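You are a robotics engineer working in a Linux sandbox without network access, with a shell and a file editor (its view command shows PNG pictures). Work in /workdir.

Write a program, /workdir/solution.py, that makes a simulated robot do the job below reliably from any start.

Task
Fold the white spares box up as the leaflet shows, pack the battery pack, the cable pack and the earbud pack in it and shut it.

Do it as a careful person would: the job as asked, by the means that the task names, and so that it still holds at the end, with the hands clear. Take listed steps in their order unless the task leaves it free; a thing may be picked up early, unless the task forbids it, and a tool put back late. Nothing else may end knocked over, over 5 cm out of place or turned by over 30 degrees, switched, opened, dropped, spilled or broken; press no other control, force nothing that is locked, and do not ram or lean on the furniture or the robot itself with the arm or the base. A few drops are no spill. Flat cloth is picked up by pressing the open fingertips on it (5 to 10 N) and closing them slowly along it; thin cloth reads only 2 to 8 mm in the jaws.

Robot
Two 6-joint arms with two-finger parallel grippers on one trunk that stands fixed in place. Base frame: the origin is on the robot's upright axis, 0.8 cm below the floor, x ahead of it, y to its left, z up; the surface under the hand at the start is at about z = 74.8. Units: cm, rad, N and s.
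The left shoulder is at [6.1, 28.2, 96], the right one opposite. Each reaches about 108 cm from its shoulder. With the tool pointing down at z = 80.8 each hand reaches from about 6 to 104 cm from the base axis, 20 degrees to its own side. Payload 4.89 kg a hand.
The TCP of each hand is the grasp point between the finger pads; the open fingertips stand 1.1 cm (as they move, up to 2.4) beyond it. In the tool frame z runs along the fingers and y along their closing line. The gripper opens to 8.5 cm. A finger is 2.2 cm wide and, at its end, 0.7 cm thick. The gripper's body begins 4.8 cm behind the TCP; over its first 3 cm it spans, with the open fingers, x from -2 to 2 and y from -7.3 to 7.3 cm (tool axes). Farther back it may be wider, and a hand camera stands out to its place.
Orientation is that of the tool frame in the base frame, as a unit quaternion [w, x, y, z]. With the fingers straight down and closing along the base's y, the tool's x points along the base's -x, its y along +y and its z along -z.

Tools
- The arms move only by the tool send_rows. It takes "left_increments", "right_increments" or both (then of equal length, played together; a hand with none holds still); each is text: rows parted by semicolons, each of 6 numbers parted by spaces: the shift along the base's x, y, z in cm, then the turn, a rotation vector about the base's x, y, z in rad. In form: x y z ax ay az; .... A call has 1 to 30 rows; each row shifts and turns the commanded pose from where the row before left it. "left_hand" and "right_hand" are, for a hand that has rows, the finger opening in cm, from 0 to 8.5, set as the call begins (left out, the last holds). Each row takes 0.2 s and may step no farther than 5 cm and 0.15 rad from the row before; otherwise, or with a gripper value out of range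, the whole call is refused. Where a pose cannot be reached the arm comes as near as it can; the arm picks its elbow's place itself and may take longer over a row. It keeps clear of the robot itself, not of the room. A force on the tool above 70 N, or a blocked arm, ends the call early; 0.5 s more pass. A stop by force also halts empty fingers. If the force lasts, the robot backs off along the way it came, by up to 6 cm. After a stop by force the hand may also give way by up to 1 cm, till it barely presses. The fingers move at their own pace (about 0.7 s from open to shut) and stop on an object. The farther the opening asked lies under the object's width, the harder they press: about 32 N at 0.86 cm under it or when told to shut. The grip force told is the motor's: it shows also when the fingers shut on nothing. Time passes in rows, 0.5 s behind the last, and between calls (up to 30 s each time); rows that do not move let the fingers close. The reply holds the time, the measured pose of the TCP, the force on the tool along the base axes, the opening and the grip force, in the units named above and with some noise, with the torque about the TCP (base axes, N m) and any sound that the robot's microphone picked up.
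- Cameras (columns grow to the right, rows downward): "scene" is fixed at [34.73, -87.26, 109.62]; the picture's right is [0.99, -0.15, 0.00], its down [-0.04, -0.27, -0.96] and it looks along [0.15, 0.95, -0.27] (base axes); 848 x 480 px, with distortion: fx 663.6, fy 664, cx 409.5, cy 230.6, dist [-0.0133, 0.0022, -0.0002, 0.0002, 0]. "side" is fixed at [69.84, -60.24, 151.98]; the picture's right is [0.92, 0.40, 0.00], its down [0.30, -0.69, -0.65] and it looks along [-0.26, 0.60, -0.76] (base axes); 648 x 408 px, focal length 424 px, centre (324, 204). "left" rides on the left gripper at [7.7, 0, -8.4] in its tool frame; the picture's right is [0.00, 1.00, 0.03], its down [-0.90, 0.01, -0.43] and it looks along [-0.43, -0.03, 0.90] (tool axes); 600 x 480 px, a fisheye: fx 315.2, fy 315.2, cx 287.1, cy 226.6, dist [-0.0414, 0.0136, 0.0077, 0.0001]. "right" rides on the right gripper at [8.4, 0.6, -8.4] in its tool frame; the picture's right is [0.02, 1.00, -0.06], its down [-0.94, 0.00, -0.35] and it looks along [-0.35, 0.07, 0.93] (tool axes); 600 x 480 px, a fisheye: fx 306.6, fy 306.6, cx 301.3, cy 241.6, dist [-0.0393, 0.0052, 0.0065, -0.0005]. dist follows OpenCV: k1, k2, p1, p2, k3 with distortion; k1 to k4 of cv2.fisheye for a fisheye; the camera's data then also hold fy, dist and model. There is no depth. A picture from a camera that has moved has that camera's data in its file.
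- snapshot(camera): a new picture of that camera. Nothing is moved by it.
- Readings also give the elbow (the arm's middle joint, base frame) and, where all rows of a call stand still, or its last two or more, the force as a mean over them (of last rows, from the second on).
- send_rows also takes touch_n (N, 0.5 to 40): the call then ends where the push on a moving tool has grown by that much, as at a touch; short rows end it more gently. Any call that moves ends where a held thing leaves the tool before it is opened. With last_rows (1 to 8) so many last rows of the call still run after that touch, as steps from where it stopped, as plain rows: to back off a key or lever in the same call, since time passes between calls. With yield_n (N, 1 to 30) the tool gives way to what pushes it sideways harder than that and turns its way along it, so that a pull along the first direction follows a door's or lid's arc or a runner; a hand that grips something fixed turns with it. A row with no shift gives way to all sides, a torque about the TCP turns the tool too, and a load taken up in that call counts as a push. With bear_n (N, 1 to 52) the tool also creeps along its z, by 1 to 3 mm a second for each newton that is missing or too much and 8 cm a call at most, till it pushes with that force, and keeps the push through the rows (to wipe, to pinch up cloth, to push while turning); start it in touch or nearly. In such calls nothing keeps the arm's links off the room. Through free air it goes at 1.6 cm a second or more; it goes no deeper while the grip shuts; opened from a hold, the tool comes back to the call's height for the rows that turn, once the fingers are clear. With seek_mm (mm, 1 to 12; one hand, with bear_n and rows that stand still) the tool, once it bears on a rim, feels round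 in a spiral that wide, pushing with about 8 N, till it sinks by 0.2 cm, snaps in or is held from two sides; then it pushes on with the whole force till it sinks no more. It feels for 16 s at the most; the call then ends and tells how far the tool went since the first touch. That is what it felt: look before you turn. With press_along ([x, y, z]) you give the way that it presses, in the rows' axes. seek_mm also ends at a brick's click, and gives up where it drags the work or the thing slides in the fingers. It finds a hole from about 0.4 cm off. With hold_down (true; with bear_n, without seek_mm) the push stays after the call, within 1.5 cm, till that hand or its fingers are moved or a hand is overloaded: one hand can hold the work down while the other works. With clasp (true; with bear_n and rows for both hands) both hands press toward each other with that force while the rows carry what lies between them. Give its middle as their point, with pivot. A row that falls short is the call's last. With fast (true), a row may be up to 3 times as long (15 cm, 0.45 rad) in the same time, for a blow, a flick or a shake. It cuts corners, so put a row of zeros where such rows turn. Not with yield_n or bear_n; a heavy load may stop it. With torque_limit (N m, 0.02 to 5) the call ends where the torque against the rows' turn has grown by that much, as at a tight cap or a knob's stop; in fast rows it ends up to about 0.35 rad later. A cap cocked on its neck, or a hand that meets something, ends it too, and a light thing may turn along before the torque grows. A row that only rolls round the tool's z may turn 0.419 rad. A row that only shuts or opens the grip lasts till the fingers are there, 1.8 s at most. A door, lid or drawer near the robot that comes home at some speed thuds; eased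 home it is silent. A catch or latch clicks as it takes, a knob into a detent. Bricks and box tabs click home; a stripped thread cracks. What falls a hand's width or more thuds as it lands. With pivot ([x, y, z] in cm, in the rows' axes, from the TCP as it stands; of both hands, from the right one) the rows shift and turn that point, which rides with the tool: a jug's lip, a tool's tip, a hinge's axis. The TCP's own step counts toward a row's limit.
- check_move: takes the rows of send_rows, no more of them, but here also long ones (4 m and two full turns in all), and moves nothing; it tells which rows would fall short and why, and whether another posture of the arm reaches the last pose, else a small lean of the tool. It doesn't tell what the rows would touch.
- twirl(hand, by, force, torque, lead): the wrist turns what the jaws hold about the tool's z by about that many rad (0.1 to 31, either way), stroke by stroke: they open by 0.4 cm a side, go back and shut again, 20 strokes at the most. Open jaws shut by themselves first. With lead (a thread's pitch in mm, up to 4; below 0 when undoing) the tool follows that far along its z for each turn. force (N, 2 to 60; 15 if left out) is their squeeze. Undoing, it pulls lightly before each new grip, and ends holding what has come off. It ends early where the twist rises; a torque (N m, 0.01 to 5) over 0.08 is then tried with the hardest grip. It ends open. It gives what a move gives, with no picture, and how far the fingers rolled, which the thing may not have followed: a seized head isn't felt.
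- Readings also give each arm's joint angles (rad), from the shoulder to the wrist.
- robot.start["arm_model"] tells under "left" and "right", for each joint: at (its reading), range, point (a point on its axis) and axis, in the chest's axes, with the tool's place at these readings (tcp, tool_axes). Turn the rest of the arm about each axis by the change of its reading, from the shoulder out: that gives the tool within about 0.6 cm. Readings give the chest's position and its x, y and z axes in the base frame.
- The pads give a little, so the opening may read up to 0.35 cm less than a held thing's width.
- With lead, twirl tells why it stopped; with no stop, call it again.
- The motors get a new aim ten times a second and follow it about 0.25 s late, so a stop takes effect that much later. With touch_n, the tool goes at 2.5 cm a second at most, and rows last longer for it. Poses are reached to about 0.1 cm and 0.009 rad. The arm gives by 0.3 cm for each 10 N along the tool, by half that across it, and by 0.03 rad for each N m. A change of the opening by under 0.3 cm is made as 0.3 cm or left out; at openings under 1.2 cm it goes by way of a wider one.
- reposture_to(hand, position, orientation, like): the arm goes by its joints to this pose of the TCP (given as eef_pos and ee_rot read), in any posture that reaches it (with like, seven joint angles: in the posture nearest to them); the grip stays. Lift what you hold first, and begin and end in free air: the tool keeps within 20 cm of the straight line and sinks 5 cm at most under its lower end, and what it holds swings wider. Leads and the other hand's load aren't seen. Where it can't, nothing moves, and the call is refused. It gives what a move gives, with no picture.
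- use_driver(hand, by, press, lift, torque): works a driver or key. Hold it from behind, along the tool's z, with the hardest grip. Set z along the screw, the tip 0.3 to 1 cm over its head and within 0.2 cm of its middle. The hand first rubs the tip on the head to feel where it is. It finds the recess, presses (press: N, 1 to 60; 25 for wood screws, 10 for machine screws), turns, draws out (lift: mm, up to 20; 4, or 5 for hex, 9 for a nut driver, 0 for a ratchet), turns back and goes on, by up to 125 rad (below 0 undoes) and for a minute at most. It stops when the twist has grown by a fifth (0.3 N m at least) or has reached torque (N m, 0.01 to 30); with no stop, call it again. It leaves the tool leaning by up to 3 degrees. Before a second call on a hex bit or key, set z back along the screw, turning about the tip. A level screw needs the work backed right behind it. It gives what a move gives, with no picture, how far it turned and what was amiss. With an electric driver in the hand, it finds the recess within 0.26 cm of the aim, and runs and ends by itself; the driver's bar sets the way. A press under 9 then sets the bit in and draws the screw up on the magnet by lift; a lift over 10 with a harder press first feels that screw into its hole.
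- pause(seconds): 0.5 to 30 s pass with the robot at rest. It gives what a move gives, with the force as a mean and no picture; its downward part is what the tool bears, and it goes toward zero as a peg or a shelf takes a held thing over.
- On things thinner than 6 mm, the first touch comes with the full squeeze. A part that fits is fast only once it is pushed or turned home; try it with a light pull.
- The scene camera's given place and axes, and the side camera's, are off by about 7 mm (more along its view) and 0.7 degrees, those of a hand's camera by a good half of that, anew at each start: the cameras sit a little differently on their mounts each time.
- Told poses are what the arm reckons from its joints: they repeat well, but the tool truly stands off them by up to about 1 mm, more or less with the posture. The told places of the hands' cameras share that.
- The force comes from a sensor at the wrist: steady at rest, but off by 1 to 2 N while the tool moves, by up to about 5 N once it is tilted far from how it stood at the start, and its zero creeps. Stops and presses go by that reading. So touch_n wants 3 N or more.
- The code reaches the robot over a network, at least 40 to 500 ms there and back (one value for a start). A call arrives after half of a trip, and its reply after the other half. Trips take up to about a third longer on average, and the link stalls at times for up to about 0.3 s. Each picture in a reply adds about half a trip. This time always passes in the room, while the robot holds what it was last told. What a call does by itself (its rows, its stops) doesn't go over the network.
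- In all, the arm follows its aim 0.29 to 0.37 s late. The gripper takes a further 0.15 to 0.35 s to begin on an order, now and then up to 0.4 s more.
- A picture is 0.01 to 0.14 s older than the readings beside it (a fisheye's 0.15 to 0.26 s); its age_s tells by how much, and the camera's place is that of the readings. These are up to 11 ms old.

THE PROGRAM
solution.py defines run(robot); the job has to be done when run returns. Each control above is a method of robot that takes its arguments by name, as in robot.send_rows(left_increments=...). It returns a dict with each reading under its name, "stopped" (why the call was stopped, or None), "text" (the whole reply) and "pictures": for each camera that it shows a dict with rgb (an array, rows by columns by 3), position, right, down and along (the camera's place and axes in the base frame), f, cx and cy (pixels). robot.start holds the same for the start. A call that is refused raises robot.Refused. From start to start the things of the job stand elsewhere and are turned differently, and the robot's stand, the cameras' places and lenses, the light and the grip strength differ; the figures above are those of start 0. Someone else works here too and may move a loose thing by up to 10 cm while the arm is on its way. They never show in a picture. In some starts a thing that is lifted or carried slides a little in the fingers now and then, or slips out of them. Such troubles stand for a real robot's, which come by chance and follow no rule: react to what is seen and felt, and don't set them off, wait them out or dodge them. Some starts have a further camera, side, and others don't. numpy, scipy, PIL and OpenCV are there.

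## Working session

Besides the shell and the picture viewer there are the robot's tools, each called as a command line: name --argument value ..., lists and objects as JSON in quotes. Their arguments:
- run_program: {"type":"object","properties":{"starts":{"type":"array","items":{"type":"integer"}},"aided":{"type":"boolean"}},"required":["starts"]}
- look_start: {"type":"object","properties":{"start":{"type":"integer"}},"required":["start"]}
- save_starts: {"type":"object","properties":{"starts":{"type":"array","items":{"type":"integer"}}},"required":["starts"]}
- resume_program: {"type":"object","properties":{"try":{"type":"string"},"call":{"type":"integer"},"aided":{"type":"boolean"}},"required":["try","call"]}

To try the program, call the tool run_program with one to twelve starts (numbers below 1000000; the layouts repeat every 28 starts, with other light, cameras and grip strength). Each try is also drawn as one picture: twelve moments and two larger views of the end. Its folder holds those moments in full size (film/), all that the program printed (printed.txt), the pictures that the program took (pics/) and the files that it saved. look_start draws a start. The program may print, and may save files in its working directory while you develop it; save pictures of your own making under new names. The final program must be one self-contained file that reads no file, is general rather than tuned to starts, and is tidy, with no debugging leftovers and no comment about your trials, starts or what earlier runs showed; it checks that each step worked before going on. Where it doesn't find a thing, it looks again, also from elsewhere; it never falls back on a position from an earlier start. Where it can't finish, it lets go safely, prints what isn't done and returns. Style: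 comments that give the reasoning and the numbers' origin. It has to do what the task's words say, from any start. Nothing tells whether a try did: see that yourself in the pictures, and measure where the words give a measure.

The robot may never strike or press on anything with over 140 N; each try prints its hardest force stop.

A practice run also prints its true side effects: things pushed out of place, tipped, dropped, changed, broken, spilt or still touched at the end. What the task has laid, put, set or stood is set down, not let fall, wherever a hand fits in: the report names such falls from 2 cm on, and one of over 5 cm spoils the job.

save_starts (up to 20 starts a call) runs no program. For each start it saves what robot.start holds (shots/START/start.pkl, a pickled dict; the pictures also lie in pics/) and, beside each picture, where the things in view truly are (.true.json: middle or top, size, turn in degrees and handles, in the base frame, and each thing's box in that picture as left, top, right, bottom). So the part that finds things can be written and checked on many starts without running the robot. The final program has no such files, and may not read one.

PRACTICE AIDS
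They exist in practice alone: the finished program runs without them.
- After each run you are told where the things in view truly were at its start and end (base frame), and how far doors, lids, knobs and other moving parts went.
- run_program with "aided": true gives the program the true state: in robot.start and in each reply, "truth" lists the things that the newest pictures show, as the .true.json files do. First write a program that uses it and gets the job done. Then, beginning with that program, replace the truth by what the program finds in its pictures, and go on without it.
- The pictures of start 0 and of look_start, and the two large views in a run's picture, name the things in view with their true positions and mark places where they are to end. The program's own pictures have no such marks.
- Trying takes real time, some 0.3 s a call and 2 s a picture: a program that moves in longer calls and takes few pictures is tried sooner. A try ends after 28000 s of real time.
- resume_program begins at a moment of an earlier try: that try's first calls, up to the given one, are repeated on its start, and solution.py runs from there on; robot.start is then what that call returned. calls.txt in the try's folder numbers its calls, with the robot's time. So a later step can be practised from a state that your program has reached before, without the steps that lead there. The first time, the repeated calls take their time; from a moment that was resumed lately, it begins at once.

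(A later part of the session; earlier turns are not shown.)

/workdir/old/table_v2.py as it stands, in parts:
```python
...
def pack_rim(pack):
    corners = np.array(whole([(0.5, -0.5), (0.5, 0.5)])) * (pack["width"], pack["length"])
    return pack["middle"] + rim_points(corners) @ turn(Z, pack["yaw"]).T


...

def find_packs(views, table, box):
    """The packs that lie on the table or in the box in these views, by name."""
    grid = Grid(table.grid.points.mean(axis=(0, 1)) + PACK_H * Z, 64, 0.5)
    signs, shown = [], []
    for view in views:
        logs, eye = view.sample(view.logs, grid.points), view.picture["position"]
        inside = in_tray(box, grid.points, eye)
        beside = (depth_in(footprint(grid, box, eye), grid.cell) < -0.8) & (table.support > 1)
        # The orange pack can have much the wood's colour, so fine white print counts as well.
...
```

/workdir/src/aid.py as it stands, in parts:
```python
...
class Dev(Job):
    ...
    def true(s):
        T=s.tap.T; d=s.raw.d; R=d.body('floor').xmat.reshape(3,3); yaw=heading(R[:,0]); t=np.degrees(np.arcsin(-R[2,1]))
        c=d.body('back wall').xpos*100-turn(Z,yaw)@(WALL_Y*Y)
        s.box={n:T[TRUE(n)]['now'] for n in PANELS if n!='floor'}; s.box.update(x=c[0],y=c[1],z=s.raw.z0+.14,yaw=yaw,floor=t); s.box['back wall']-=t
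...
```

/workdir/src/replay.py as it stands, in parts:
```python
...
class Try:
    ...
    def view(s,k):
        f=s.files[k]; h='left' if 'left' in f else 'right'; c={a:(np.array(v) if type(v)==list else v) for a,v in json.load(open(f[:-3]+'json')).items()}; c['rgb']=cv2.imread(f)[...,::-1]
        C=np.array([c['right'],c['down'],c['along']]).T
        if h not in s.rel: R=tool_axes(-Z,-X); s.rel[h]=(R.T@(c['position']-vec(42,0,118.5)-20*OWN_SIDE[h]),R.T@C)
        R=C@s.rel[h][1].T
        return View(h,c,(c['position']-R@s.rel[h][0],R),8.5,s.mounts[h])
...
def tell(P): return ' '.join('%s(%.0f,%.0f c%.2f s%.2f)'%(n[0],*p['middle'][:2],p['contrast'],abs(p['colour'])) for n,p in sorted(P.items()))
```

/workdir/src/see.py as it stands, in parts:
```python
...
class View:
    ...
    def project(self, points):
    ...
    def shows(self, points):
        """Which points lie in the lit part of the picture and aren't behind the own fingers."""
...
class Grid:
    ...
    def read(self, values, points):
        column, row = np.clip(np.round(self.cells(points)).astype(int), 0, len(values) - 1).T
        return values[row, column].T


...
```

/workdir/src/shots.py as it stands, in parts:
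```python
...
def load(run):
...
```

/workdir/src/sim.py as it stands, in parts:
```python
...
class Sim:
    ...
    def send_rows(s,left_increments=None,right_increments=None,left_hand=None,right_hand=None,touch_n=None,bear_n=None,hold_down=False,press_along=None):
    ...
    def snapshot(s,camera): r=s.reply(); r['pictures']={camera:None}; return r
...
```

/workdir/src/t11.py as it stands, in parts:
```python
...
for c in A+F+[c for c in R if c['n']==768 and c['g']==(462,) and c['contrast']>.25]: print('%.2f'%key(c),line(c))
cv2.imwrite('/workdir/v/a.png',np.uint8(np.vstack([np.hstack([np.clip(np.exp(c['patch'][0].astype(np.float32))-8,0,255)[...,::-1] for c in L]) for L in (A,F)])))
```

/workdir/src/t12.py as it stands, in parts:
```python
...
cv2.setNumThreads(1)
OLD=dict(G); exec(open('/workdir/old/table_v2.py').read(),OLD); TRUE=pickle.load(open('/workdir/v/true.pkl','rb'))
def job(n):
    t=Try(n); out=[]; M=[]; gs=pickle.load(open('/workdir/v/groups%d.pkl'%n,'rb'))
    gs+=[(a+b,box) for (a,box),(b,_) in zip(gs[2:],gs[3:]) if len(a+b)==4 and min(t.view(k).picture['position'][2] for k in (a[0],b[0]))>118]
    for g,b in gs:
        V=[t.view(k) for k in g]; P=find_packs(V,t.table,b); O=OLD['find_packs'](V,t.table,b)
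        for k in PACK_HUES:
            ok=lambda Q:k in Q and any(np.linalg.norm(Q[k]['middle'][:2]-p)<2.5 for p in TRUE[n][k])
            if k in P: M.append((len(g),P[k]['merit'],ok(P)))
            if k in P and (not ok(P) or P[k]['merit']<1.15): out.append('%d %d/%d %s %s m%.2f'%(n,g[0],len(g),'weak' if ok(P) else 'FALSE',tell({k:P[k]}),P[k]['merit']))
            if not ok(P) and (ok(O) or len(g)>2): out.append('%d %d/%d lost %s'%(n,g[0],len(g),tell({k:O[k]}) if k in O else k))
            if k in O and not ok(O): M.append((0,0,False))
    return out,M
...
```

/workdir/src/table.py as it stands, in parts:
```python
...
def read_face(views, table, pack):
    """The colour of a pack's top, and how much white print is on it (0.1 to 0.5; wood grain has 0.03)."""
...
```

```bash
cd /workdir; cat src/motion.py src/model.py src/see.py
```

```text
"""Fold the white spares box as its leaflet shows, lay the three packs in it and shut it.

The box is known as panels that hang on creases. Its place and its folds' angles are found by
fitting that model to the pictures of the two hand cameras, and all moves are planned in the
box's own frame. One hand holds the card down while the other folds. After each step the box
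is looked at again, and the step is repeated if it has not worked.

Units: cm, N and degrees.
"""

import re

import cv2
import numpy as np
from scipy.optimize import least_squares
from scipy.spatial.transform import Rotation

X, Y, Z = np.eye(3)
HANDS = ("left", "right")
# The box is worked on with its front toward the robot, so each hand has its own side of it.
SIGN = {"left": -1, "right": 1}
OWN_SIDE = {"left": Y, "right": -Y}
OTHER = {"left": "right", "right": "left"}


class Failed(Exception):
    """A step did not work and there is no safe way to go on with it."""


# ---------------------------------------------------------------- geometry

def vec(*parts):
    return np.array(parts, float)


def unit(v):
    return np.asarray(v, float) / np.linalg.norm(v)


def turn(axis, degrees):
    return Rotation.from_rotvec(unit(axis) * np.radians(degrees)).as_matrix()


def swing(start, toward, degrees):
    """The unit vector `start`, swung toward the perpendicular one `toward`."""
    return start * np.cos(np.radians(degrees)) + toward * np.sin(np.radians(degrees))


def tool_axes(along, camera_side):
    """Tool orientation with the fingers pointing `along` and the camera on that side."""
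    z = unit(along)
    x = unit(camera_side - z * (camera_side @ z))
    return np.column_stack([x, np.cross(z, x), z])


def tip_length(opening):
    """How far the fingertips stand beyond the TCP: they ride on links 5.7 cm long."""
    return np.sqrt(5.715 ** 2 - (opening / 2 - 0.49) ** 2) - 3.304


TIP = vec(0, 0, tip_length(0))      # middle of the shut fingertips, in the tool frame
NAIL = TIP - 1.1 * X                # their edge on the side away from the camera


def wrap(degrees):
    return (degrees + 180) % 360 - 180


def heading(direction):
    return np.degrees(np.arctan2(direction[1], direction[0]))


def from_shoulder(hand, position):
    """The level way from the arm's first, upright axis to that place."""
    return (position - 6 * X - 42 * OWN_SIDE[hand])[:2]


def wrist_roll(hand, position, camera_side):
    """The last joint's angle with the fingers down at that place. It ends at 169 degrees."""
    reach = from_shoulder(hand, position)
    offset = np.degrees(np.arcsin(min(1, 13.4 / np.linalg.norm(reach))))    # the wrist is cranked
    return wrap(heading(-camera_side) - heading(reach) + SIGN[hand] * offset)


# ---------------------------------------------------------------- the arms

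def increments(*poses):
    rows = [np.r_[p - p0, Rotation.from_matrix(R @ R0.T).as_rotvec()] for (p0, R0), (p, R) in zip(poses, poses[1:])]
    return "; ".join(" ".join("%.5f" % number for number in row) for row in rows)


class Arms:
    """Keeps the commanded poses and turns lists of poses into rows."""

    MAX_TURN = 0.14                 # rad a row, just under the limit
    GIVE = 0.03                     # cm that the arm yields for each newton

    def __init__(self, robot):
        self.robot = robot
        self.reply = robot.start
        self.aim = {h: self.pose(h) for h in HANDS}
        self.grip = {h: self.opening(h) for h in HANDS}
        self.bearing = set()
        self.heard = ""
        self.correcting = False

    def ask(self, control, **arguments):
        """Use one of the robot's controls. A sound may come with any reply, so all are read for it."""
        try:
            reply = getattr(self.robot, control)(**arguments)
        except self.robot.Refused as refusal:
            raise Failed(str(refusal))
        self.heard += "".join(re.findall("heard:.*", reply["text"]))
        return reply

    def wait(self, seconds=0.5):
        self.reply = self.ask("pause", seconds=seconds)

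    def pose(self, hand):
        rotation = Rotation.from_quat(np.roll(self.reply[hand + "_ee_rot"], -1))
        return np.array(self.reply[hand + "_eef_pos"], float), rotation.as_matrix()

    def force(self, hand):
        return np.array(self.reply[hand + "_ft_force"], float)

    def opening(self, hand):
        return self.reply[hand + "_opening"]

    def between(self, start, goals, step):
        """Poses of all hands from `start` to `goals`, in rows of at most `step` cm."""
        spans = {h: (p - start[h][0], Rotation.from_matrix(R @ start[h][1].T).as_rotvec())
                 for h, (p, R) in goals.items()}
        count = max(max(np.linalg.norm(d) / step, np.linalg.norm(a) / self.MAX_TURN)
                    for d, a in spans.values())
        count = max(1, int(np.ceil(count - 1e-6)))
        return [{h: (start[h][0] + d * k, Rotation.from_rotvec(a * k).as_matrix() @ start[h][1])
                 for h, (d, a) in spans.items()} for k in np.arange(1, count + 1) / count]

    def follow(self, waypoints, step=4.0, grip=None, **options):
        """Go through waypoints ({hand: pose}). Tells whether an asked-for touch ended it."""
        rows, here = [], self.aim
        for goals in waypoints:
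            rows += self.between(here, goals, step)
            here = goals
        for first in range(0, len(rows), 30):
            call = dict(options)
            chunk = rows[first:first + 30]
            before = dict(self.aim)
            for hand in chunk[0]:
                call[hand + "_increments"] = increments(self.aim[hand], *[row[hand] for row in chunk])
                self.aim[hand] = chunk[-1][hand]
                if grip is not None:
                    call[hand + "_hand"] = self.grip[hand] = float(grip)
            self.reply = self.ask("send_rows", **call)
            why = self.reply["stopped"]
            if why and "as was asked" in why:
                # The command now lies on the line of travel, as far along as the tool got.
                for hand in chunk[0]:
                    (p0, R0), way = before[hand], self.aim[hand][0] - before[hand][0]
                    way = way / max(np.linalg.norm(way), 1e-9)
                    self.aim[hand] = (p0 + way * ((self.pose(hand)[0] - p0) @ way), R0)
                return True
            if why:
                self.aim.update({hand: self.pose(hand) for hand in chunk[0]})
                if "left the tool" not in why:
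                    raise Failed(why)
                # Card that gives way between the jaws reads like that too, so go on.
                row = first + int(re.search(r"row (\d+)", why).group(1)) - 1
                return self.follow(rows[row:], step * 1.01, grip, **options)
            if "out of reach" in self.reply["text"]:
                self.make_good(chunk[-1], 1.5)
        return False

    def make_good(self, goals, limit=None):
        """Rows that were stopped or fell short leave the command off its aim: take that anew."""
        self.wait()
        self.aim.update({hand: self.pose(hand) for hand in goals})
        if not self.correcting:
            self.correcting = True
            try:
                self.follow([goals], step=1)
            finally:
                self.correcting = False
        if limit and self.miss(goals) > limit:
            raise Failed("a pose is out of the arm's reach")

    def miss(self, goals):
        return max(np.linalg.norm(self.pose(hand)[0] - goals[hand][0]) for hand in goals)

    def can_reach(self, hand, poses):
        reply = self.ask("check_move", **{hand + "_increments": increments(self.aim[hand], *poses)})
        return "fall short" not in reply["text"]

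    def move(self, hand, *poses, **options):
        return self.follow([{hand: pose} for pose in poses], **options)

    def shift(self, hand, by, **options):
        p, R = self.aim[hand]
        return self.move(hand, (p + by, R), **options)

    def set_grip(self, hand, opening):
        self.shift(hand, 0 * Z, grip=opening)

    def touch(self, hand, by, newton=4, step=0.2):
        """Go by at most `by`, slowly, till something is felt."""
        return self.shift(hand, by, step=step, touch_n=newton)

    def bear(self, hand, newton):
        """Press down, and keep that up while the other hand works."""
        # A pressing arm bends outward; the slant keeps it from shoving the card away.
        self.move(hand, *[self.aim[hand]] * 5, bear_n=newton, hold_down=True, press_along=[-0.15, 0, -1])
        self.bearing.add(hand)

    def ease(self, hand, by=2.2 * Z):
        """End that press. It crept by an untold way, so the aim is taken anew in free air."""
        if hand in self.bearing:
            self.bearing.discard(hand)
            self.shift(hand, by, step=1.2)
            self.aim[hand] = self.pose(hand)


# ---------------------------------------------------------------- the blank
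# Box frame: the origin is the middle of the floor, half way through the card; x runs to the
# box's right, y toward its lid. All sizes were measured in rectified pictures of the flat blank.

HALF = 0.14                                     # half the card's thickness
SIDE_X, WING_X = 10.15, 9.7                     # creases that run along y
EAR_Y, WALL_Y, LID_Y, FLAP_Y = 5.32, 5.65, 9.57, 19.84      # creases that run along x
WALL_H, TOP_W, LID_D, LEAF_H = 3.92, 0.68, 10.27, 3.05      # panels, crease to far edge
MIDDLE = vec(0, 4.3, 0)                         # middle of the whole blank


def whole(right_half):
    return right_half + [(-x, y) for x, y in reversed(right_half)]


# name: (panel that it hangs on or None for the table, point of its crease, way out, outline)
PANELS = {
    "floor": (None, WALL_Y * Y, -Y, whole([(10.15, -5.65), (10.15, 5.65)])),
    "front wall": ("floor", -WALL_Y * Y, -Y, whole([(10.2, -5.65), (10.2, -9.57)])),
    "wall top": ("front wall", -LID_Y * Y, -Y, whole([(9.86, -9.57), (9.86, -10.25)])),
    "inner wall": ("wall top", -10.25 * Y, -Y, whole([(9.86, -10.25), (9.59, -13.95), (7.5, -13.95),
                                                      (7.2, -14.27), (4.1, -14.27), (3.8, -13.95)])),
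    "back wall": (None, WALL_Y * Y, Y, whole([(10.2, 5.65), (10.2, 9.57)])),
    "lid": ("back wall", LID_Y * Y, Y, whole([(9.7, 9.57), (9.7, 19.84)])),
    "flap": ("lid", FLAP_Y * Y, Y, whole([(9.22, 19.84), (8.04, 22.85)])),
}
for _side, _s in SIGN.items():
    for _name, _parent, _crease, _out, _outline in (
        ("side", "floor", _s * SIDE_X * X, _s * X,
         [(10.15, -5.35), (14.07, -5.35), (14.07, 5.35), (10.15, 5.35)]),
        ("front ear", _side + " side", -EAR_Y * Y, -Y,
         [(10.48, -5.32), (13.87, -5.32), (13.87, -8.5), (12.88, -10.38), (10.48, -10.38)]),
        ("back ear", _side + " side", EAR_Y * Y, Y,
         [(10.48, 5.32), (13.87, 5.32), (13.87, 7.95), (12.88, 9.9), (10.48, 9.9)]),
        ("wing", "lid", _s * WING_X * X, _s * X,
         [(9.7, 10.17), (10.7, 10.54), (11.7, 11.55), (12.78, 13.43), (12.78, 17.93), (9.7, 19.06)]),
    ):
        PANELS[_side + " " + _name] = (_parent, _crease, _out, [(_s * x, y) for x, y in _outline])


def rim_points(outline, spacing=0.5):
    corners = np.array([(x, y, 0) for x, y in outline])
    return np.vstack([np.linspace(a, b, int(np.linalg.norm(b - a) / spacing) + 1, endpoint=False)
                      for a, b in zip(corners, np.roll(corners, -1, 0))])


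RIMS = {name: rim_points(panel[3]) for name, panel in PANELS.items()}
OWNER = np.concatenate([[name] * len(rim) for name, rim in RIMS.items()])


def frame_of(box):
    """Origin and axes of the box frame. A box is a dict of x, y, z, yaw and its folds' angles."""
    return vec(box["x"], box["y"], box["z"]), turn(Z, box["yaw"])


def in_base(box, points):
    origin, axes = frame_of(box)
    return origin + np.asarray(points, float) @ axes.T


def in_box(box, points):
    origin, axes = frame_of(box)
    return (points - origin) @ axes


def card_rims(box):
    """The rims of all panels in the base frame, on both faces of the card: 2 x points x 3."""
    frames, rims = {None: frame_of(box)}, []
    for name, (parent, crease, out, _) in PANELS.items():
        origin, axes = frames[parent]
        folded = axes @ turn(np.cross(out, Z), box[name]) if box.get(name) else axes
        frames[name] = (origin + (axes - folded) @ crease, folded)
        middle = frames[name][0] + RIMS[name] @ folded.T
        rims.append([middle + HALF * folded[:, 2], middle - HALF * folded[:, 2]])
    return np.concatenate(rims, axis=1)


# ---------------------------------------------------------------- seeing

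class View:
    """A picture of a hand's fisheye camera."""

    def __init__(self, hand, picture, tool, opening, mount):
        self.hand, self.picture, self.tool, self.opening = hand, picture, tool, opening
        self.mount = mount      # how the camera truly sits: shift (cm) and turn (degrees), own axes
        self.rgb = cv2.GaussianBlur(np.asarray(picture["rgb"], np.float32), (0, 0), 0.7)
        # White card is as bright in its weakest colour as in its strongest, in shade too; wood isn't.
        self.pale = self.rgb.min(axis=2) / (self.rgb.max(axis=2) + 10)
        self.logs = np.log(self.rgb + 8)        # differences of these don't depend on the light

    def project(self, points):
        c = self.picture
        ray = (points - c["position"]) @ np.array([c["right"], c["down"], c["along"]]).T - self.mount[:3]
        ray = ray @ Rotation.from_rotvec(np.radians(self.mount[3:])).as_matrix()
        across = np.hypot(ray[..., 0], ray[..., 1]) + 1e-9
        angle = np.arctan2(across, ray[..., 2])
        scale = angle * np.polyval([*c["dist"][3::-1], 1], np.minimum(angle, 1.3) ** 2) / across
        return ray[..., :2] * scale[..., None] * (c["f"], c["fy"]) + (c["cx"] - 0.5, c["cy"] - 0.5)

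    def shows(self, points):
        """Which points lie in the lit part of the picture and aren't behind the own fingers."""
        position, axes = self.tool
        eye, ray = (self.picture["position"] - position) @ axes, points - self.picture["position"]
        lit = ray @ self.picture["along"] > 0.6 * np.linalg.norm(ray, axis=-1)
        ray = ray @ axes
        # Where the line of sight crosses the plane of the fingers' near faces, in the tool frame:
        cross = eye + ray * ((1.1 - eye[0]) / np.minimum(ray[..., :1], -1e-6))
        hidden = ((cross[..., 2] < tip_length(self.opening) + 0.7)
                  & (abs(cross[..., 1]) > 0.36 * self.opening - 0.4)) | (cross[..., 2] < -4.5)
        pixel = self.project(points)
        return lit & ~hidden & (pixel > 4).all(-1) & (pixel < np.array(self.pale.shape[::-1]) - 5).all(-1)

    def sample(self, image, points):
        return pick(image, self.project(points))


def pick(image, pixels):
    return cv2.remap(image, pixels.astype(np.float32), None, cv2.INTER_LINEAR)


class Grid:
    """A level square of points round a centre, on which pictures are laid out as maps."""

    def __init__(self, centre, reach, cell):
        steps = np.arange(-reach, reach + cell / 2, cell)
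        self.cell, self.corner = cell, centre - reach * (X + Y)
        self.points = centre + steps[None, :, None] * X + steps[:, None, None] * Y

    def cells(self, points):
        return ((points - self.corner) / self.cell)[..., :2]

    def read(self, values, points):
        column, row = np.clip(np.round(self.cells(points)).astype(int), 0, len(values) - 1).T
        return values[row, column].T


def silhouette(pixels, shape):
    """The area that the panels cover, given their rims (as from card_rims) in pixels."""
    mask = np.zeros(shape, np.uint8)
    for name in PANELS:
        inner, outer = pixels[:, OWNER == name]
        for rim in (inner, (inner + outer) / 2, outer):
            cv2.fillPoly(mask, [np.round(rim * 16).astype(np.int32)], 1, shift=4)
    return mask


def search_box(view, box, reach, yaws):
    """Slide and turn the box's silhouette to where it is pale inside and not pale round it."""
    origin, eye = frame_of(box)[0], view.picture["position"]
    ground, stencil = Grid(origin, reach + 30, 0.5), Grid(origin, 30, 0.5)
    pale = np.where(view.shows(ground.points), view.sample(view.pale, ground.points), np.float32(0.6))
    brush, found = cv2.getStructuringElement(cv2.MORPH_ELLIPSE, (7, 7)), []
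    for yaw in yaws:
        rays = card_rims({**box, "yaw": yaw}) - eye
        mask = silhouette(stencil.cells(eye + rays * (origin[2] - eye[2]) / rays[..., 2:]),
                          stencil.points.shape[:2])
        inside, around = mask - cv2.erode(mask, brush), cv2.dilate(mask, brush) - mask
        template = (inside / inside.sum() - around / around.sum()).astype(np.float32)
        _, score, _, cell = cv2.minMaxLoc(cv2.matchTemplate(pale, template, cv2.TM_CCORR))
        x, y = origin[:2] + np.array(cell) * ground.cell - reach
        found.append((score, {**box, "x": x, "y": y, "yaw": yaw}))
    return max(found, key=lambda entry: entry[0])[1]


def outward_normals(rim):
    across = (np.roll(rim, -1, 0) - np.roll(rim, 1, 0))[:, ::-1] * (1, -1)
    across *= np.sign(np.sum(across * (rim - rim.mean(axis=0))))
    return across / (np.linalg.norm(across, axis=1, keepdims=True) + 1e-9)


def find_edges(view, box, reach):
    """Look across the expected silhouette, `reach` pixels either way, for the card's true edge.

    Returns the rim points on the silhouette, their outward normals, the pixels where the edge
    was found, and whether it was clear there.
    """
    rims = card_rims(box)
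    pixels = view.project(rims)
    normals = np.vstack([outward_normals(pixels[0, OWNER == name]) for name in PANELS])
    face, index = np.argmax((pixels * normals).sum(axis=2), axis=0), np.arange(len(OWNER))

    def across_edge(image, offsets):
        return pick(image, pixels[face, index, None] + normals[:, None] * np.array(offsets)[:, None])

    covered = across_edge(silhouette(pixels, view.pale.shape), [-3, 2, 4, 7]) > 0
    use = covered[:, 0] & ~covered[:, 1:].any(axis=1) & view.shows(rims[0])
    offsets = np.arange(-reach, reach + 0.1, 0.25)
    drop = across_edge(view.pale, offsets - 1.2) - across_edge(view.pale, offsets + 1.2)
    # Outer faces in shade take on the wood's colour, so a step in brightness counts as well.
    drop += 0.28 * abs(across_edge(view.logs, offsets - 1.2) - across_edge(view.logs, offsets + 1.2)).mean(axis=2)
    found = pixels[face, index] + normals * offsets[np.argmax(drop, axis=1), None]
    return (face[use], index[use]), normals[use], found[use], drop.max(axis=1)[use] > 0.08


def fit_box(views, box, loose, mounts=()):
    """Fit the box to its edges in the views.

    `loose` tells for each entry of the box that may change by about how much. The given camera
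    mounts are corrected as well, in place. Returns the box and the share of its silhouette that
    then lies on an edge.
    """
    # One more unknown takes up the blur, which makes all card look a little larger or smaller.
    expected = np.r_[[box.get(key, 0) for key in loose], 0, np.zeros(6 * len(mounts))]
    spread = np.r_[list(loose.values()), 1, np.full(6 * len(mounts), 0.4)]

    def adopt(values):
        for mount, part in zip(mounts, values[len(loose) + 1:].reshape(-1, 6)):
            mount[:] = part
        return {**box, **dict(zip(loose, values))}

    def misses(values, edges):
        rims = card_rims(adopt(values))
        return np.concatenate([np.where(clear, ((view.project(rims[which]) - found) * normals).sum(axis=1)
                                        + values[len(loose)], 9)
                               for view, (which, normals, found, clear) in zip(views, edges)])

    values = expected
    for reach in (14, 9, 5, 4):
        edges = [find_edges(view, adopt(values), reach) for view in views]
        values = least_squares(lambda v: np.r_[np.arctan(misses(v, edges) * 2 / reach) * reach / 2,
                                               2 * (v - expected) / spread],
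                               values, x_scale=spread, max_nfev=6).x
    return adopt(values), np.mean(np.r_[abs(misses(values, edges)) < 2, False])


def edge_contrast(views, box, names):
    """How clearly the pictures show edges where these panels' free edges would be, from 0 to 1."""
    rims, found = card_rims(box), [[0]]
    for name in names:
        _, crease, out, _ = PANELS[name]
        rim = rims[:, OWNER == name]
        free = (RIMS[name] - crease) @ out > 0.4
        for view in views:
            pixels = view.project(rim)
            across = 1.2 * outward_normals(pixels[0])
            change = np.linalg.norm(pick(view.logs, pixels + across) - pick(view.logs, pixels - across), axis=2)
            found.append(np.tanh(change / 0.3).mean(axis=0)[free & view.shows(rim[0])])
    return np.concatenate(found).mean()


def measure_fold(views, box, name, angles):
    """The angle at which a panel's edges are best seen. Cut edges are brown, so they show on card too."""
    return max(angles, key=lambda angle: edge_contrast(views, {**box, name: angle}, [name]))
```

```bash
cd /workdir/src; cat > t13.py <<'E'
from replay import *
OLD=dict(G); exec(open('/workdir/old/table_v2.py').read(),OLD); TRUE=pickle.load(open('/workdir/v/true.pkl','rb'))
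ims=[]
for n,k in ((309,395),(309,445),(341,463),(708,410),(562,449),(737,464)):
    t=Try(n); gs=pickle.load(open('/workdir/v/groups%d.pkl'%n,'rb'))
    g,b=[x for x in gs if x[0][0]==k][0]
    V=[t.view(i) for i in g]; O=OLD['find_packs'](V,t.table,b); P=find_packs(V,t.table,b)
    im=V[0].picture['rgb'][...,::-1].copy()
    for Q,c in ((O,(0,0,255)),(P,(0,255,0))):
        for p in Q.values():
            for u in V[0].project(pack_rim(p)): cv2.circle(im,tuple(int(a) for a in u),1,c,-1)
    print(n,k,'tool',V[0].tool[0],'old',tell(O),'| new',tell(P))
    for nm,p in O.items():
        if nm not in P: print('   ',nm,'shown',V[0].shows(pack_rim(p)).mean(),read_face(V,t.table,p))
    cv2.putText(im,'%d/%d'%(n,k),(10,25),0,0.8,(255,255,0),2); ims.append(im)
cv2.imwrite('/workdir/v/a.png',np.vstack([np.hstack(ims[:3]),np.hstack(ims[3:])]))
E
python3 t13.py
```

```text
309 395 tool [52.43 19.32 81.75] old b(52,20 c1.59 s0.48) c(68,30 c1.57 s0.62) | new b(52,20 c1.59 s0.48)
    cable pack shown 0.45454545454545453 (np.complex128(0.6053444633822468+0.11402231832511778j), np.float32(0.23116513))
309 445 tool [51.74 -1.48 90.81] old b(52,-4 c2.02 s0.46) c(83,-13 c0.36 s0.58) e(64,-33 c0.84 s0.42) | new b(52,-4 c2.02 s0.46)
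    earbud pack shown 0.5909090909090909 (np.complex128(-0.08095913666945281-0.4074960517482829j), np.float32(0.21935213))
    cable pack shown 0.6 (np.complex128(0.38928825333273626+0.4339099145691428j), np.float32(0.0294388))
341 463 tool [41.42 44.78 82.71] old b(41,45 c1.72 s0.70) e(53,46 c1.30 s0.51) | new b(41,45 c1.72 s0.70)
    earbud pack shown 0.6 (np.complex128(-0.04842293967862145-0.5034761122589866j), np.float32(0.27055272))
708 410 tool [56.84 26.1  83.14] old b(54,3 c1.80 s0.49) c(57,26 c1.74 s1.07) | new c(57,26 c1.74 s1.07)
    battery pack shown 0.10869565217391304 (np.complex128(-0.4499700117040668+0.18138427717281036j), np.float32(0.19272031))
562 449 tool [44.67 -2.18 90.65] old b(36,16 c0.59 s0.58) c(52,26 c0.53 s1.00) | new c(52,26 c0.53 s1.00)
    battery pack shown 0.5 (np.complex128(-0.5415638910948174+0.20608056942538627j), np.float32(0.3089511))
737 464 tool [75.98 24.19 81.86] old c(76,24 c0.95 s0.90) e(60,24 c1.24 s0.57) | new c(76,24 c0.95 s0.90)
    earbud pack shown 0.45 (np.complex128(-0.042017418957321084-0.5720762318458391j), np.float32(0.299544))
```

View /workdir/v/a.png

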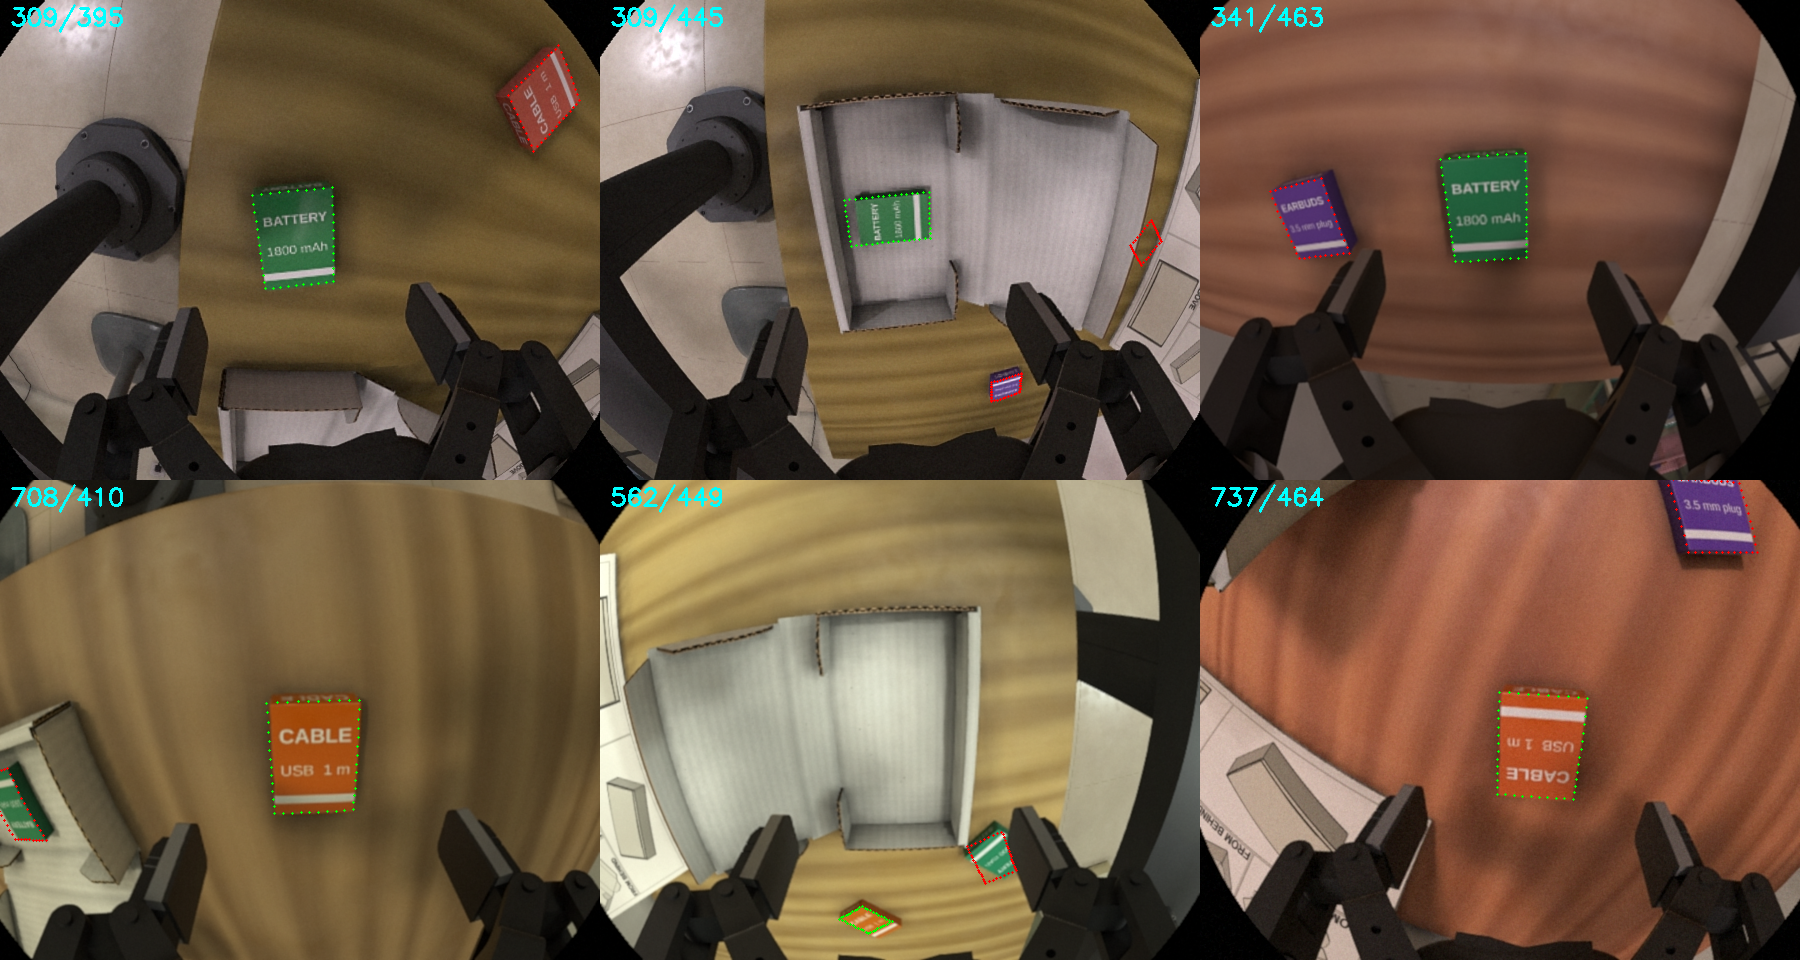

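```bash
cd /workdir; ls runs/054_start860; cat runs/054_start860/printed.txt; grep -nE "^ *4(6[5-9]|7[0-9]) " runs/054_start860/calls.txt | cut -c1-330; cat mk; cat cl; cat src/aid.py
```

```text
calls.txt
film
film.png
pics
printed.txt
solution.py
Trouble with the battery pack: it is no longer there
Trouble with the cable pack: stopped in row 14 (left hand): the force on the tool passed its limit at 70 N (the readings are from after the stop); the commanded pose is now the measured one
Trouble with the cable pack: it is no longer there
Trouble with the cable pack: it is no longer there
The box is folded, packed and shut.
465:465 922.0 s send_rows
466:466 925.1 s send_rows
467:467 926.6 s send_rows
468:468 927.8 s send_rows
469:469 929.8 s send_rows
470:470 931.3 s send_rows
471:471 936.5 s send_rows
472:472 939.1 s send_rows
473:473 942.4 s send_rows
474:474 943.8 s send_rows
475:475 945.9 s send_rows
476:476 947.0 s send_rows
477:477 948.8 s send_rows
478:478 951.6 s send_rows
479:479 952.5 s send_rows
#!/bin/sh
# mk [statefile] [LAST]: dev build (logs truth beside what it sees); with a state file it resumes after that step
cd /workdir; cat src/motion.py src/model.py src/see.py src/table.py src/place.py src/fold.py src/aid.py > solution.py
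[ -n "$1" ] && python3 -c "
import sys,zlib,base64;print('import zlib,base64; STATE=zlib.decompress(base64.b64decode(%r))'%base64.b64encode(zlib.compress(open('$1','rb').read())))" >> solution.py
[ -n "$2" ] && echo "LAST=$2" >> solution.py; true
#!/bin/sh
# cl rundir picnumber count: calls that follow that picture
k=$(ls $1/pics/*.png | grep -v /000_ | grep -n "/$2_" | cut -d: -f1)
awk -v k=$k -v c=$3 '$4=="snapshot"{n++} {if(n>=k && m++<c) printf "%s:%.1f%s ", $1,$2-t,substr($4,1,2); t=$2}' $1/calls.txt; echo


# ---- development aids (not part of the final program)
import pickle, traceback, sys
np.set_printoptions(precision=1, suppress=True, linewidth=160)
TRUE=lambda n:{'flap':'lid flap'}.get(n,n.replace('wing','lid wing'))
ABBR=lambda k:''.join(w[0] for w in k.split())
F1=lambda v:','.join('%.1f'%(a+0.) for a in np.round(v,1))
class Tap:
    def __init__(s, r, dev): s.r=r; s.start=r.start; s.Refused=r.Refused; s.T={}; s.n=0; s.eat(r.start); s.sound=''; s.t=0; s.dev=dev
    def eat(s, rep):
        s.fresh=set()
        for t in rep.get('truth', []): k=t['name'].replace('white spares box ', ''); s.T[k]=t; s.fresh.add(k)
    def __getattr__(s, k):
        def f(**a):
            rep=getattr(s.r,k)(**a); s.n+=1; s.eat(rep); s.t=rep.get('time_s',s.t)
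            if rep.get('stopped'): s.sound+=' t' if 'as was asked' in rep['stopped'] else ' STOP '+rep['stopped'][:90]
            s.sound+=' '.join(l[:120].replace('out of reach, approached as far as the arm can','OOR') for l in rep['text'].split('\n') if 'sound' in l or 'heard' in l or ('out of reach' in l and k!='check_move'))
            if k=='send_rows':
                fr=sys._getframe(1); names=[]
                while fr:
                    if fr.f_code.co_qualname.split('.')[0] in('Job','Workplace') and fr.f_code.co_name[0]!='<': names.append(fr.f_code.co_name)
                    fr=fr.f_back
                s.dev.arms.reply=rep; s.dev.note(names[0] if names else 'x','right' if 'right_increments' in a else 'left',quiet=names[:1]==['travel'])
            return rep
        return f
class Dev(Job):
    def __init__(s, robot):
        s.tap=Tap(robot,s); s.at_pack={}; super().__init__(s.tap); s.log=[]; s.seen={}; s.f=open('log.txt','w'); s.raw=robot; s.sim=type(robot).__name__=='Sim'; s.shots=[]
    def snap(s,*hands):
        if s.sim: return []
        V=super().snap(*hands)
        for i,v in enumerate(V): s.shots.append((s.tap.n-len(V)+1+i,v.hand,{k:a for k,a in v.picture.items() if k!='rgb'},v.tool,v.opening,v.mount,dict(s.box),dict(s.tap.T)))
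        return V
    def locate(s,folds=(),*out):
        T=s.tap.T
        if s.sim:
            s.look_from(in_base(s.box,MIDDLE),30,27); s.true(); s.note('look'); return 1
        super().locate(folds,*out); t='look '+' '.join('%s~%.0f'%(ABBR(TRUE(n)),s.box.get(n,0)) for n in folds)
        if 'white spares box' in T:
            b=T['white spares box']; t+=' err %s/%.1f'%(F1((WALL_Y*(Y+swing(-Y,Z,s.box.get('floor',0)))-in_box(s.box,np.array(b['centre'])))),wrap(s.box['yaw']-b['yaw']))
        s.note(t)
    def pick_up(s,hand,name):
        r=super().pick_up(hand,name); D=globals().get('DROP',{})
        if D.get(name):
            x=D[name].pop(0); _,_,h=s.where(hand); A=tool_axes(-Z,-Y); s.arms.move(hand,s.at(vec(x,0,h),A),step=2); s.arms.set_grip(hand,s.loads[hand]+.5); s.arms.shift(hand,frame_of(s.box)[1]@vec(-np.sign(x)*3,0,0)); s.arms.wait(1); raise Failed('test drop')
        return r
    def lid_is_flush(s): return s.sim or super().lid_is_flush()
    def choose_place(s,work):
        b=super().choose_place(work); s.note('goal %s %d,%d/%d lack %.1f'%(work,b['x'],b['y'],wrap(b['yaw']),s.lack(b,work))); return b
    def true(s):
        T=s.tap.T; d=s.raw.d; R=d.body('floor').xmat.reshape(3,3); yaw=heading(R[:,0]); t=np.degrees(np.arcsin(-R[2,1]))
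        c=d.body('back wall').xpos*100-turn(Z,yaw)@(WALL_Y*Y)
        s.box={n:T[TRUE(n)]['now'] for n in PANELS if n!='floor'}; s.box.update(x=c[0],y=c[1],z=s.raw.z0+.14,yaw=yaw,floor=t); s.box['back wall']-=t
    def survey(s):
        if not s.sim:
            super().survey(); T=s.tap.T
            return s.note('survey '+' '.join('%s(%s)'%(n[0],F1((p['middle']-T[n]['centre'])[:2] if n in T else p['middle'][:2])) for n,p in s.packs.items()))
        s.true(); t=s.table=Table.__new__(Table); g=t.grid=Grid(frame_of(s.box)[0]-HALF*Z,64,.5); x,y=g.points[...,0],g.points[...,1]; a,b=globals().get('STRIP',(27,70))
        t.support=depth_in((x>a)&(x<b)&(abs(y)<50),.5); t.room=depth_in((x>15)&(x<b)&(abs(y)<50),.5)
        def fp(*a): return {n:dict(middle=np.array(s.tap.T[n]['centre'])+.8*Z,across=swing(X,Y,s.tap.T[n]['yaw']),yaw=s.tap.T[n]['yaw'],width=4.8,length=7,colour=0) for n in PACK_HUES}
        globals()['find_packs']=fp; s.packs=fp()
    def note(s, tag, hand=None, quiet=False):
        T=s.tap.T; now={ABBR(k):round(v['now']) for k,v in T.items() if 'now' in v}
        def moved(k,v,tol):
            if k not in s.at_pack or (abs(s.at_pack[k]-v)>tol).any(): s.at_pack[k]=v; return True
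        if 'white spares box' in T:
            b=T['white spares box']
            if moved('box',np.r_[b['centre'],b['yaw']/8,b['tilt']/8],.22): now['box']='%s/%.0f/%.0f'%(F1(in_box(s.box,np.array(b['centre']))),b['yaw'],b['tilt'])
            for n in PACK_HUES:
                if n not in s.tap.fresh: continue
                c=np.array(T[n]['centre']); H=[h for h in HANDS if h in s.loads and s.arms.reply[h+'_grip_force']>2 and np.linalg.norm(s.arms.pose(h)[0]-c)<6]
                if H:
                    p,R=s.arms.pose(H[0]); q=(c-p)@R; a=(T[n]['yaw']-heading(R[:,1])+90)%180-90; s.at_pack.pop(n,0)
                    if moved('h'+n,np.r_[q,a/10,T[n]['tilt']/10],.22): now['HELD'+n[0]]='%s/%.0f/%.0f/g%.0f'%(F1(q),a,T[n]['tilt'],s.arms.reply[H[0]+'_grip_force'])
                elif moved(n,np.r_[c,T[n]['tilt']/10],.45): now[n[:3]]='%s/%.0f/%.0f'%(F1(in_box(s.box,c)),(T[n]['yaw']-b['yaw']+90)%180-90,T[n]['tilt']); s.at_pack.pop('h'+n,0)
        new={k:v for k,v in now.items() if (isinstance(v,str) or abs(s.seen.get(k,0)-v)>=2)}; s.seen.update(new)
        ch=' '.join('%s=%s'%kv for kv in new.items()); line='%d %s '%(s.tap.n,tag)
        if hand:
            p,R=s.arms.pose(hand); w=s.arms.opening(hand); I=lambda v:','.join('%d'%a for a in np.round(v))
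            line+='%s(%s) F(%s) '%(hand[0],F1(in_box(s.box,p+R[:,2]*tip_length(w))),I(s.felt(hand)))+('w%.2f '%w if w>.05 else '')
            if np.linalg.norm(s.felt(OTHER[hand]))>3: line+='O(%s) '%I(s.felt(OTHER[hand]))
        if s.sim: ch+=s.raw.hard(); s.raw.tag='%d %s'%(s.tap.n,tag)
        if not quiet or ch or s.tap.sound or np.linalg.norm(s.felt(hand))>5: s.f.write(line+ch+' '+s.tap.sound+'\n'); s.f.flush(); s.tap.sound=''
        s.log.append(('%d %s'%(s.tap.n,tag),{h:(*s.arms.pose(h),s.arms.opening(h)) for h in HANDS},dict(T)))
def run(robot):
    j=Dev(robot); first=0; G=globals(); import builtins
    def pr(*a,N=[0]):
        builtins.print(*a); j.f.write('PRINT '+' '.join(map(str,a))+'\n'); N[0]+=1
        if N[0]==G.get('MAXP',9): raise RuntimeError('too many troubles')
    G['print']=pr
    if 'STATE' in G:
        first,j.tap.n,j.box,j.mounts,j.packs,tb,gr,j.arms.aim,j.arms.bearing,*more=pickle.loads(G['STATE']); j.places,j.handle,j.packed=more; j.packed=j.packed if type(j.packed)==dict else dict(zip(j.packed,(-1,0,1))); j.packs={k:v for k,v in j.packs.items() if 'colour' in v}; j.table=Table.__new__(Table); j.table.__dict__=tb; j.table.grid=Grid(gr,64,.5)
        if j.sim: b=j.box; j.survey(); j.box=b
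    try:
        exec(G.get('PRE',''),G,{'j':j})
        for i,(_,step) in list(enumerate(j.steps()))[first:G.get('LAST')]:
            step(); j.f.write('== %d %s done, call %d, %.0f s\n'%(i,step.__name__,j.tap.n,j.tap.t))
            tb={k:(v.astype(np.float16) if isinstance(v,np.ndarray) else v) for k,v in j.table.__dict__.items() if k!='grid'}
            pickle.dump((i+1,j.tap.n,j.box,j.mounts,j.packs,tb,j.table.grid.points.mean((0,1)),j.arms.aim,j.arms.bearing,j.places,j.handle,j.packed),open('state%d.pkl'%i,'wb'))
            if j.sim: robot.save(str(i))
    except Exception as e:
        j.note('FAILED %s'%e); print('FAILED',e if isinstance(e,Failed) else traceback.format_exc()[-500:])
    pickle.dump(j.log,open('log.pkl','wb')); pickle.dump(j.shots,open('shots.pkl','wb'))
```

```bash
cd /workdir; cat > solution.py <<'E'
import numpy as np
def run(robot):
    def tell(r):
        T={t['name']:t for t in r.get('truth',[])}
        print(r['left_eef_pos'],r['left_ft_force'],r['left_opening'],r['left_grip_force'],(r.get('stopped') or '')[:50],
              [(k[:5],np.round(t['centre'],1).tolist(),round(t['yaw']),round(t['tilt'])) for k,t in T.items() if k in('cable pack',)])
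    r=robot.start; tell(r); print(r['left_ee_rot'],r['left_joint angles'],[(t['name'],t['centre'],t['yaw'],t.get('size')) for t in r.get('truth',[]) if t['name'] in('white spares box','battery pack','cable pack')])
    robot.snapshot(camera='left'); robot.snapshot(camera='scene')
    for i in range(9):
        r=robot.send_rows(left_increments=';'.join(['0 0 -0.3 0 0 0']*(8 if i==0 else 1)),touch_n=4); tell(r)
        if np.linalg.norm(r['left_ft_force'])>20: break
    robot.snapshot(camera='left'); robot.snapshot(camera='scene')
E
```

```text
(no output)
```

resume_program --try "054_start860" --call 472 --aided true

```text
start 860: the program ran to its end; ended at 951 s after 13 calls; force stops 0; side effects: order cable is still touched; picture: runs/055_start860/film.png
truly, at the start (base frame, cm): white spares box middle [46.1, -3.6, 73.8], turned 15.0 degrees; battery pack middle [49.2, 39.2, 74.4], turned 179.0 degrees; white spares box inside top [46.0, -3.5, 73.9], turned 15.0 degrees; cable pack middle [25.3, -27.7, 74.5], turned 89.0 degrees; earbud pack middle [26.0, 3.5, 74.5], turned 93.0 degrees; white spares box right lid wing middle [53.0, 13.6, 73.8], turned to 0.0 degrees (shut 90.0, open 0.0); white spares box right back ear middle [55.8, 6.7, 73.8], turned to 0.0 degrees (shut 90.0, open 0.0); white spares box lid flap middle [40.6, 17.0, 73.8], turned to 0.0 degrees (shut 90.0, open 0.0); white spares box lid middle [42.3, 10.6, 73.8], turned to -0.0 degrees (shut 90.0, open 0.0); white spares box back wall middle [44.1, 3.7, 73.8], turned to -0.0 degrees (shut 90.0, open 0.0); white spares box right side middle [57.8, -0.6, 73.8], turned to 0.0 degrees (shut 90.0, open 0.0); leaflet middle [77.8, 1.3, 86.9], turned -92.0 degrees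; white spares box left lid wing middle [31.5, 8.0, 73.8], turned to 0.0 degrees (shut 90.0, open 0.0); white spares box inner wall middle [49.1, -15.4, 73.8], turned to 0.0 degrees (shut 90.0, open 0.0); white spares box right front ear middle [59.7, -8.1, 73.8], turned to 0.0 degrees (shut 90.0, open 0.0); white spares box left back ear middle [32.5, 0.6, 73.8], turned to 0.0 degrees (shut 90.0, open 0.0)
truly, at the end (base frame, cm): white spares box middle [41.8, 0.2, 73.8], turned -94.0 degrees; battery pack middle [41.8, 0.1, 74.7], turned 86.0 degrees; white spares box inside top [41.9, 0.2, 73.9], turned -94.0 degrees; cable pack middle [41.4, -5.6, 74.8], turned -95.0 degrees; earbud pack middle [34.0, 26.4, 74.5], turned 92.0 degrees; white spares box right side middle [41.0, -9.9, 75.7], turned to 90.3 degrees (shut 90.0, open 0.0); white spares box right back ear middle [46.6, -8.1, 75.7], turned to 87.0 degrees (shut 90.0, open 0.0); white spares box right front ear middle [35.8, -7.1, 75.7], turned to 89.5 degrees (shut 90.0, open 0.0); white spares box inner wall middle [36.8, 0.6, 75.8], turned to 90.1 degrees (shut 90.0, open 0.0); white spares box wall top middle [36.4, 0.6, 77.7], turned to 88.9 degrees (shut 90.0, open 0.0); white spares box front wall middle [36.1, 0.6, 75.7], turned to 89.2 degrees (shut 90.0, open 0.0); white spares box back wall middle [48.9, -0.3, 75.0], turned to 39.6 degrees (shut 90.0, open 0.0); white spares box right lid wing middle [52.9, -10.2, 80.8], turned to 96.6 degrees (shut 90.0, open 0.0); white spares box lid middle [54.4, -0.8, 79.5], turned to -0.0 degrees (shut 90.0, open 0.0); white spares box left front ear middle [37.0, 8.3, 75.7], turned to 89.5 degrees (shut 90.0, open 0.0); white spares box left back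 ear middle [47.8, 7.7, 75.7], turned to 86.6 degrees (shut 90.0, open 0.0)
truly, parts that move: white spares box right lid wing turns from 90 (shut) to 0 (open) degrees: 0 at the start, 0 to 172 on the way, 96.6 at the end; white spares box right back ear turns from 90 (shut) to 0 (open) degrees: 0 at the start, -78.9 to 169.8 on the way, 87 at the end; white spares box lid flap turns from 90 (shut) to 0 (open) degrees: 0 at the start, 0 to 104.8 on the way, 51.8 at the end; white spares box lid turns from 90 (shut) to 0 (open) degrees: -0 at the start, -0 to 1.7 on the way, -0 at the end; white spares box back wall turns from 90 (shut) to 0 (open) degrees: -0 at the start, -0 to 90.8 on the way, 39.6 at the end; white spares box right side turns from 90 (shut) to 0 (open) degrees: 0 at the start, 0 to 161.2 on the way, 90.3 at the end; white spares box left lid wing turns from 90 (shut) to 0 (open) degrees: 0 at the start, 0 to 172 on the way, 96.9 at the end; white spares box inner wall turns from 90 (shut) to 0 (open) degrees: 0 at the start, 0 to 109.2 on the way, 90.1 at the end
[41.48, -5.73, 80.94] [-0.6, 0.0, 0.1] 4.68 17.7  [('cable', [41.4, -5.7, 78.8], -95, 1)]
[-0.001, 0.041, 0.999, 0.002] [0.705, 0.506, 0.0, 1.861, 2.363, 1.573, 0.623] [('white spares box', [41.8, 0.2, 73.8], -94.0, [20.3, 11.3, 0.3]), ('battery pack', [41.8, 0.1, 74.7], 86.0, [4.9, 7.1, 1.6]), ('cable pack', [41.4, -5.7, 78.8], -95.0, [4.8, 6.9, 1.7])]
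[41.46, -5.73, 78.56] [-0.2, 0.4, 0.1] 4.68 17.2  [('cable', [41.4, -5.7, 76.4], -95, 1)]
[41.46, -5.73, 78.25] [-0.3, 0.4, 1.2] 4.68 17.6  [('cable', [41.4, -5.7, 76.1], -95, 1)]
[41.46, -5.74, 77.91] [0.0, 0.1, 0.7] 4.68 17.9  [('cable', [41.4, -5.7, 75.4], -95, 1)]
[41.46, -5.74, 77.94] [-0.3, 0.3, 1.6] 4.15 0.2 stopped in row 1 (left hand): the held thing left  [('cable', [41.4, -5.7, 74.8], -94, 0)]
[41.46, -5.75, 77.7] [-1.0, -0.4, 3.5] 4.44 1.6  [('cable', [41.4, -5.7, 74.8], -94, 0)]
[41.45, -5.74, 77.71] [-0.5, -0.3, 1.9] 4.37 0.0 stopped in row 1 (left hand): the force on the too [('cable', [41.4, -5.6, 74.8], -95, 0)]
[41.45, -5.74, 77.71] [0.1, 0.1, 1.9] 4.37 0.3 stopped in row 1 (left hand): the force on the too [('cable', [41.4, -5.6, 74.8], -95, 0)]
[41.45, -5.75, 77.71] [-0.2, 0.2, 1.8] 4.37 0.4 stopped in row 1 (left hand): the force on the too [('cable', [41.4, -5.6, 74.8], -95, 0)]
[41.44, -5.74, 77.71] [-0.2, -0.1, 1.7] 4.37 0.5 stopped in row 1 (left hand): the force on the too [('cable', [41.4, -5.6, 74.8], -95, 0)]
```

```bash
cd /workdir; cp old/final_v2.py solution.py; ls runs/055_start860/pics | tail -10; python3 -c "
import cv2,glob,numpy as np
F=sorted(glob.glob('runs/055_start860/pics/*.png'))[-4:]
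I=[cv2.imread(f) for f in F]; print(F)
cv2.imwrite('v/a.png',np.vstack([np.hstack(I[:2]),np.hstack(I[2:])]))"
```

```text
528_left.json
528_left.png
529_scene.json
529_scene.png
539_left.json
539_left.png
540_scene.json
540_scene.png
['runs/055_start860/pics/528_left.png', 'runs/055_start860/pics/529_scene.png', 'runs/055_start860/pics/539_left.png', 'runs/055_start860/pics/540_scene.png']
```

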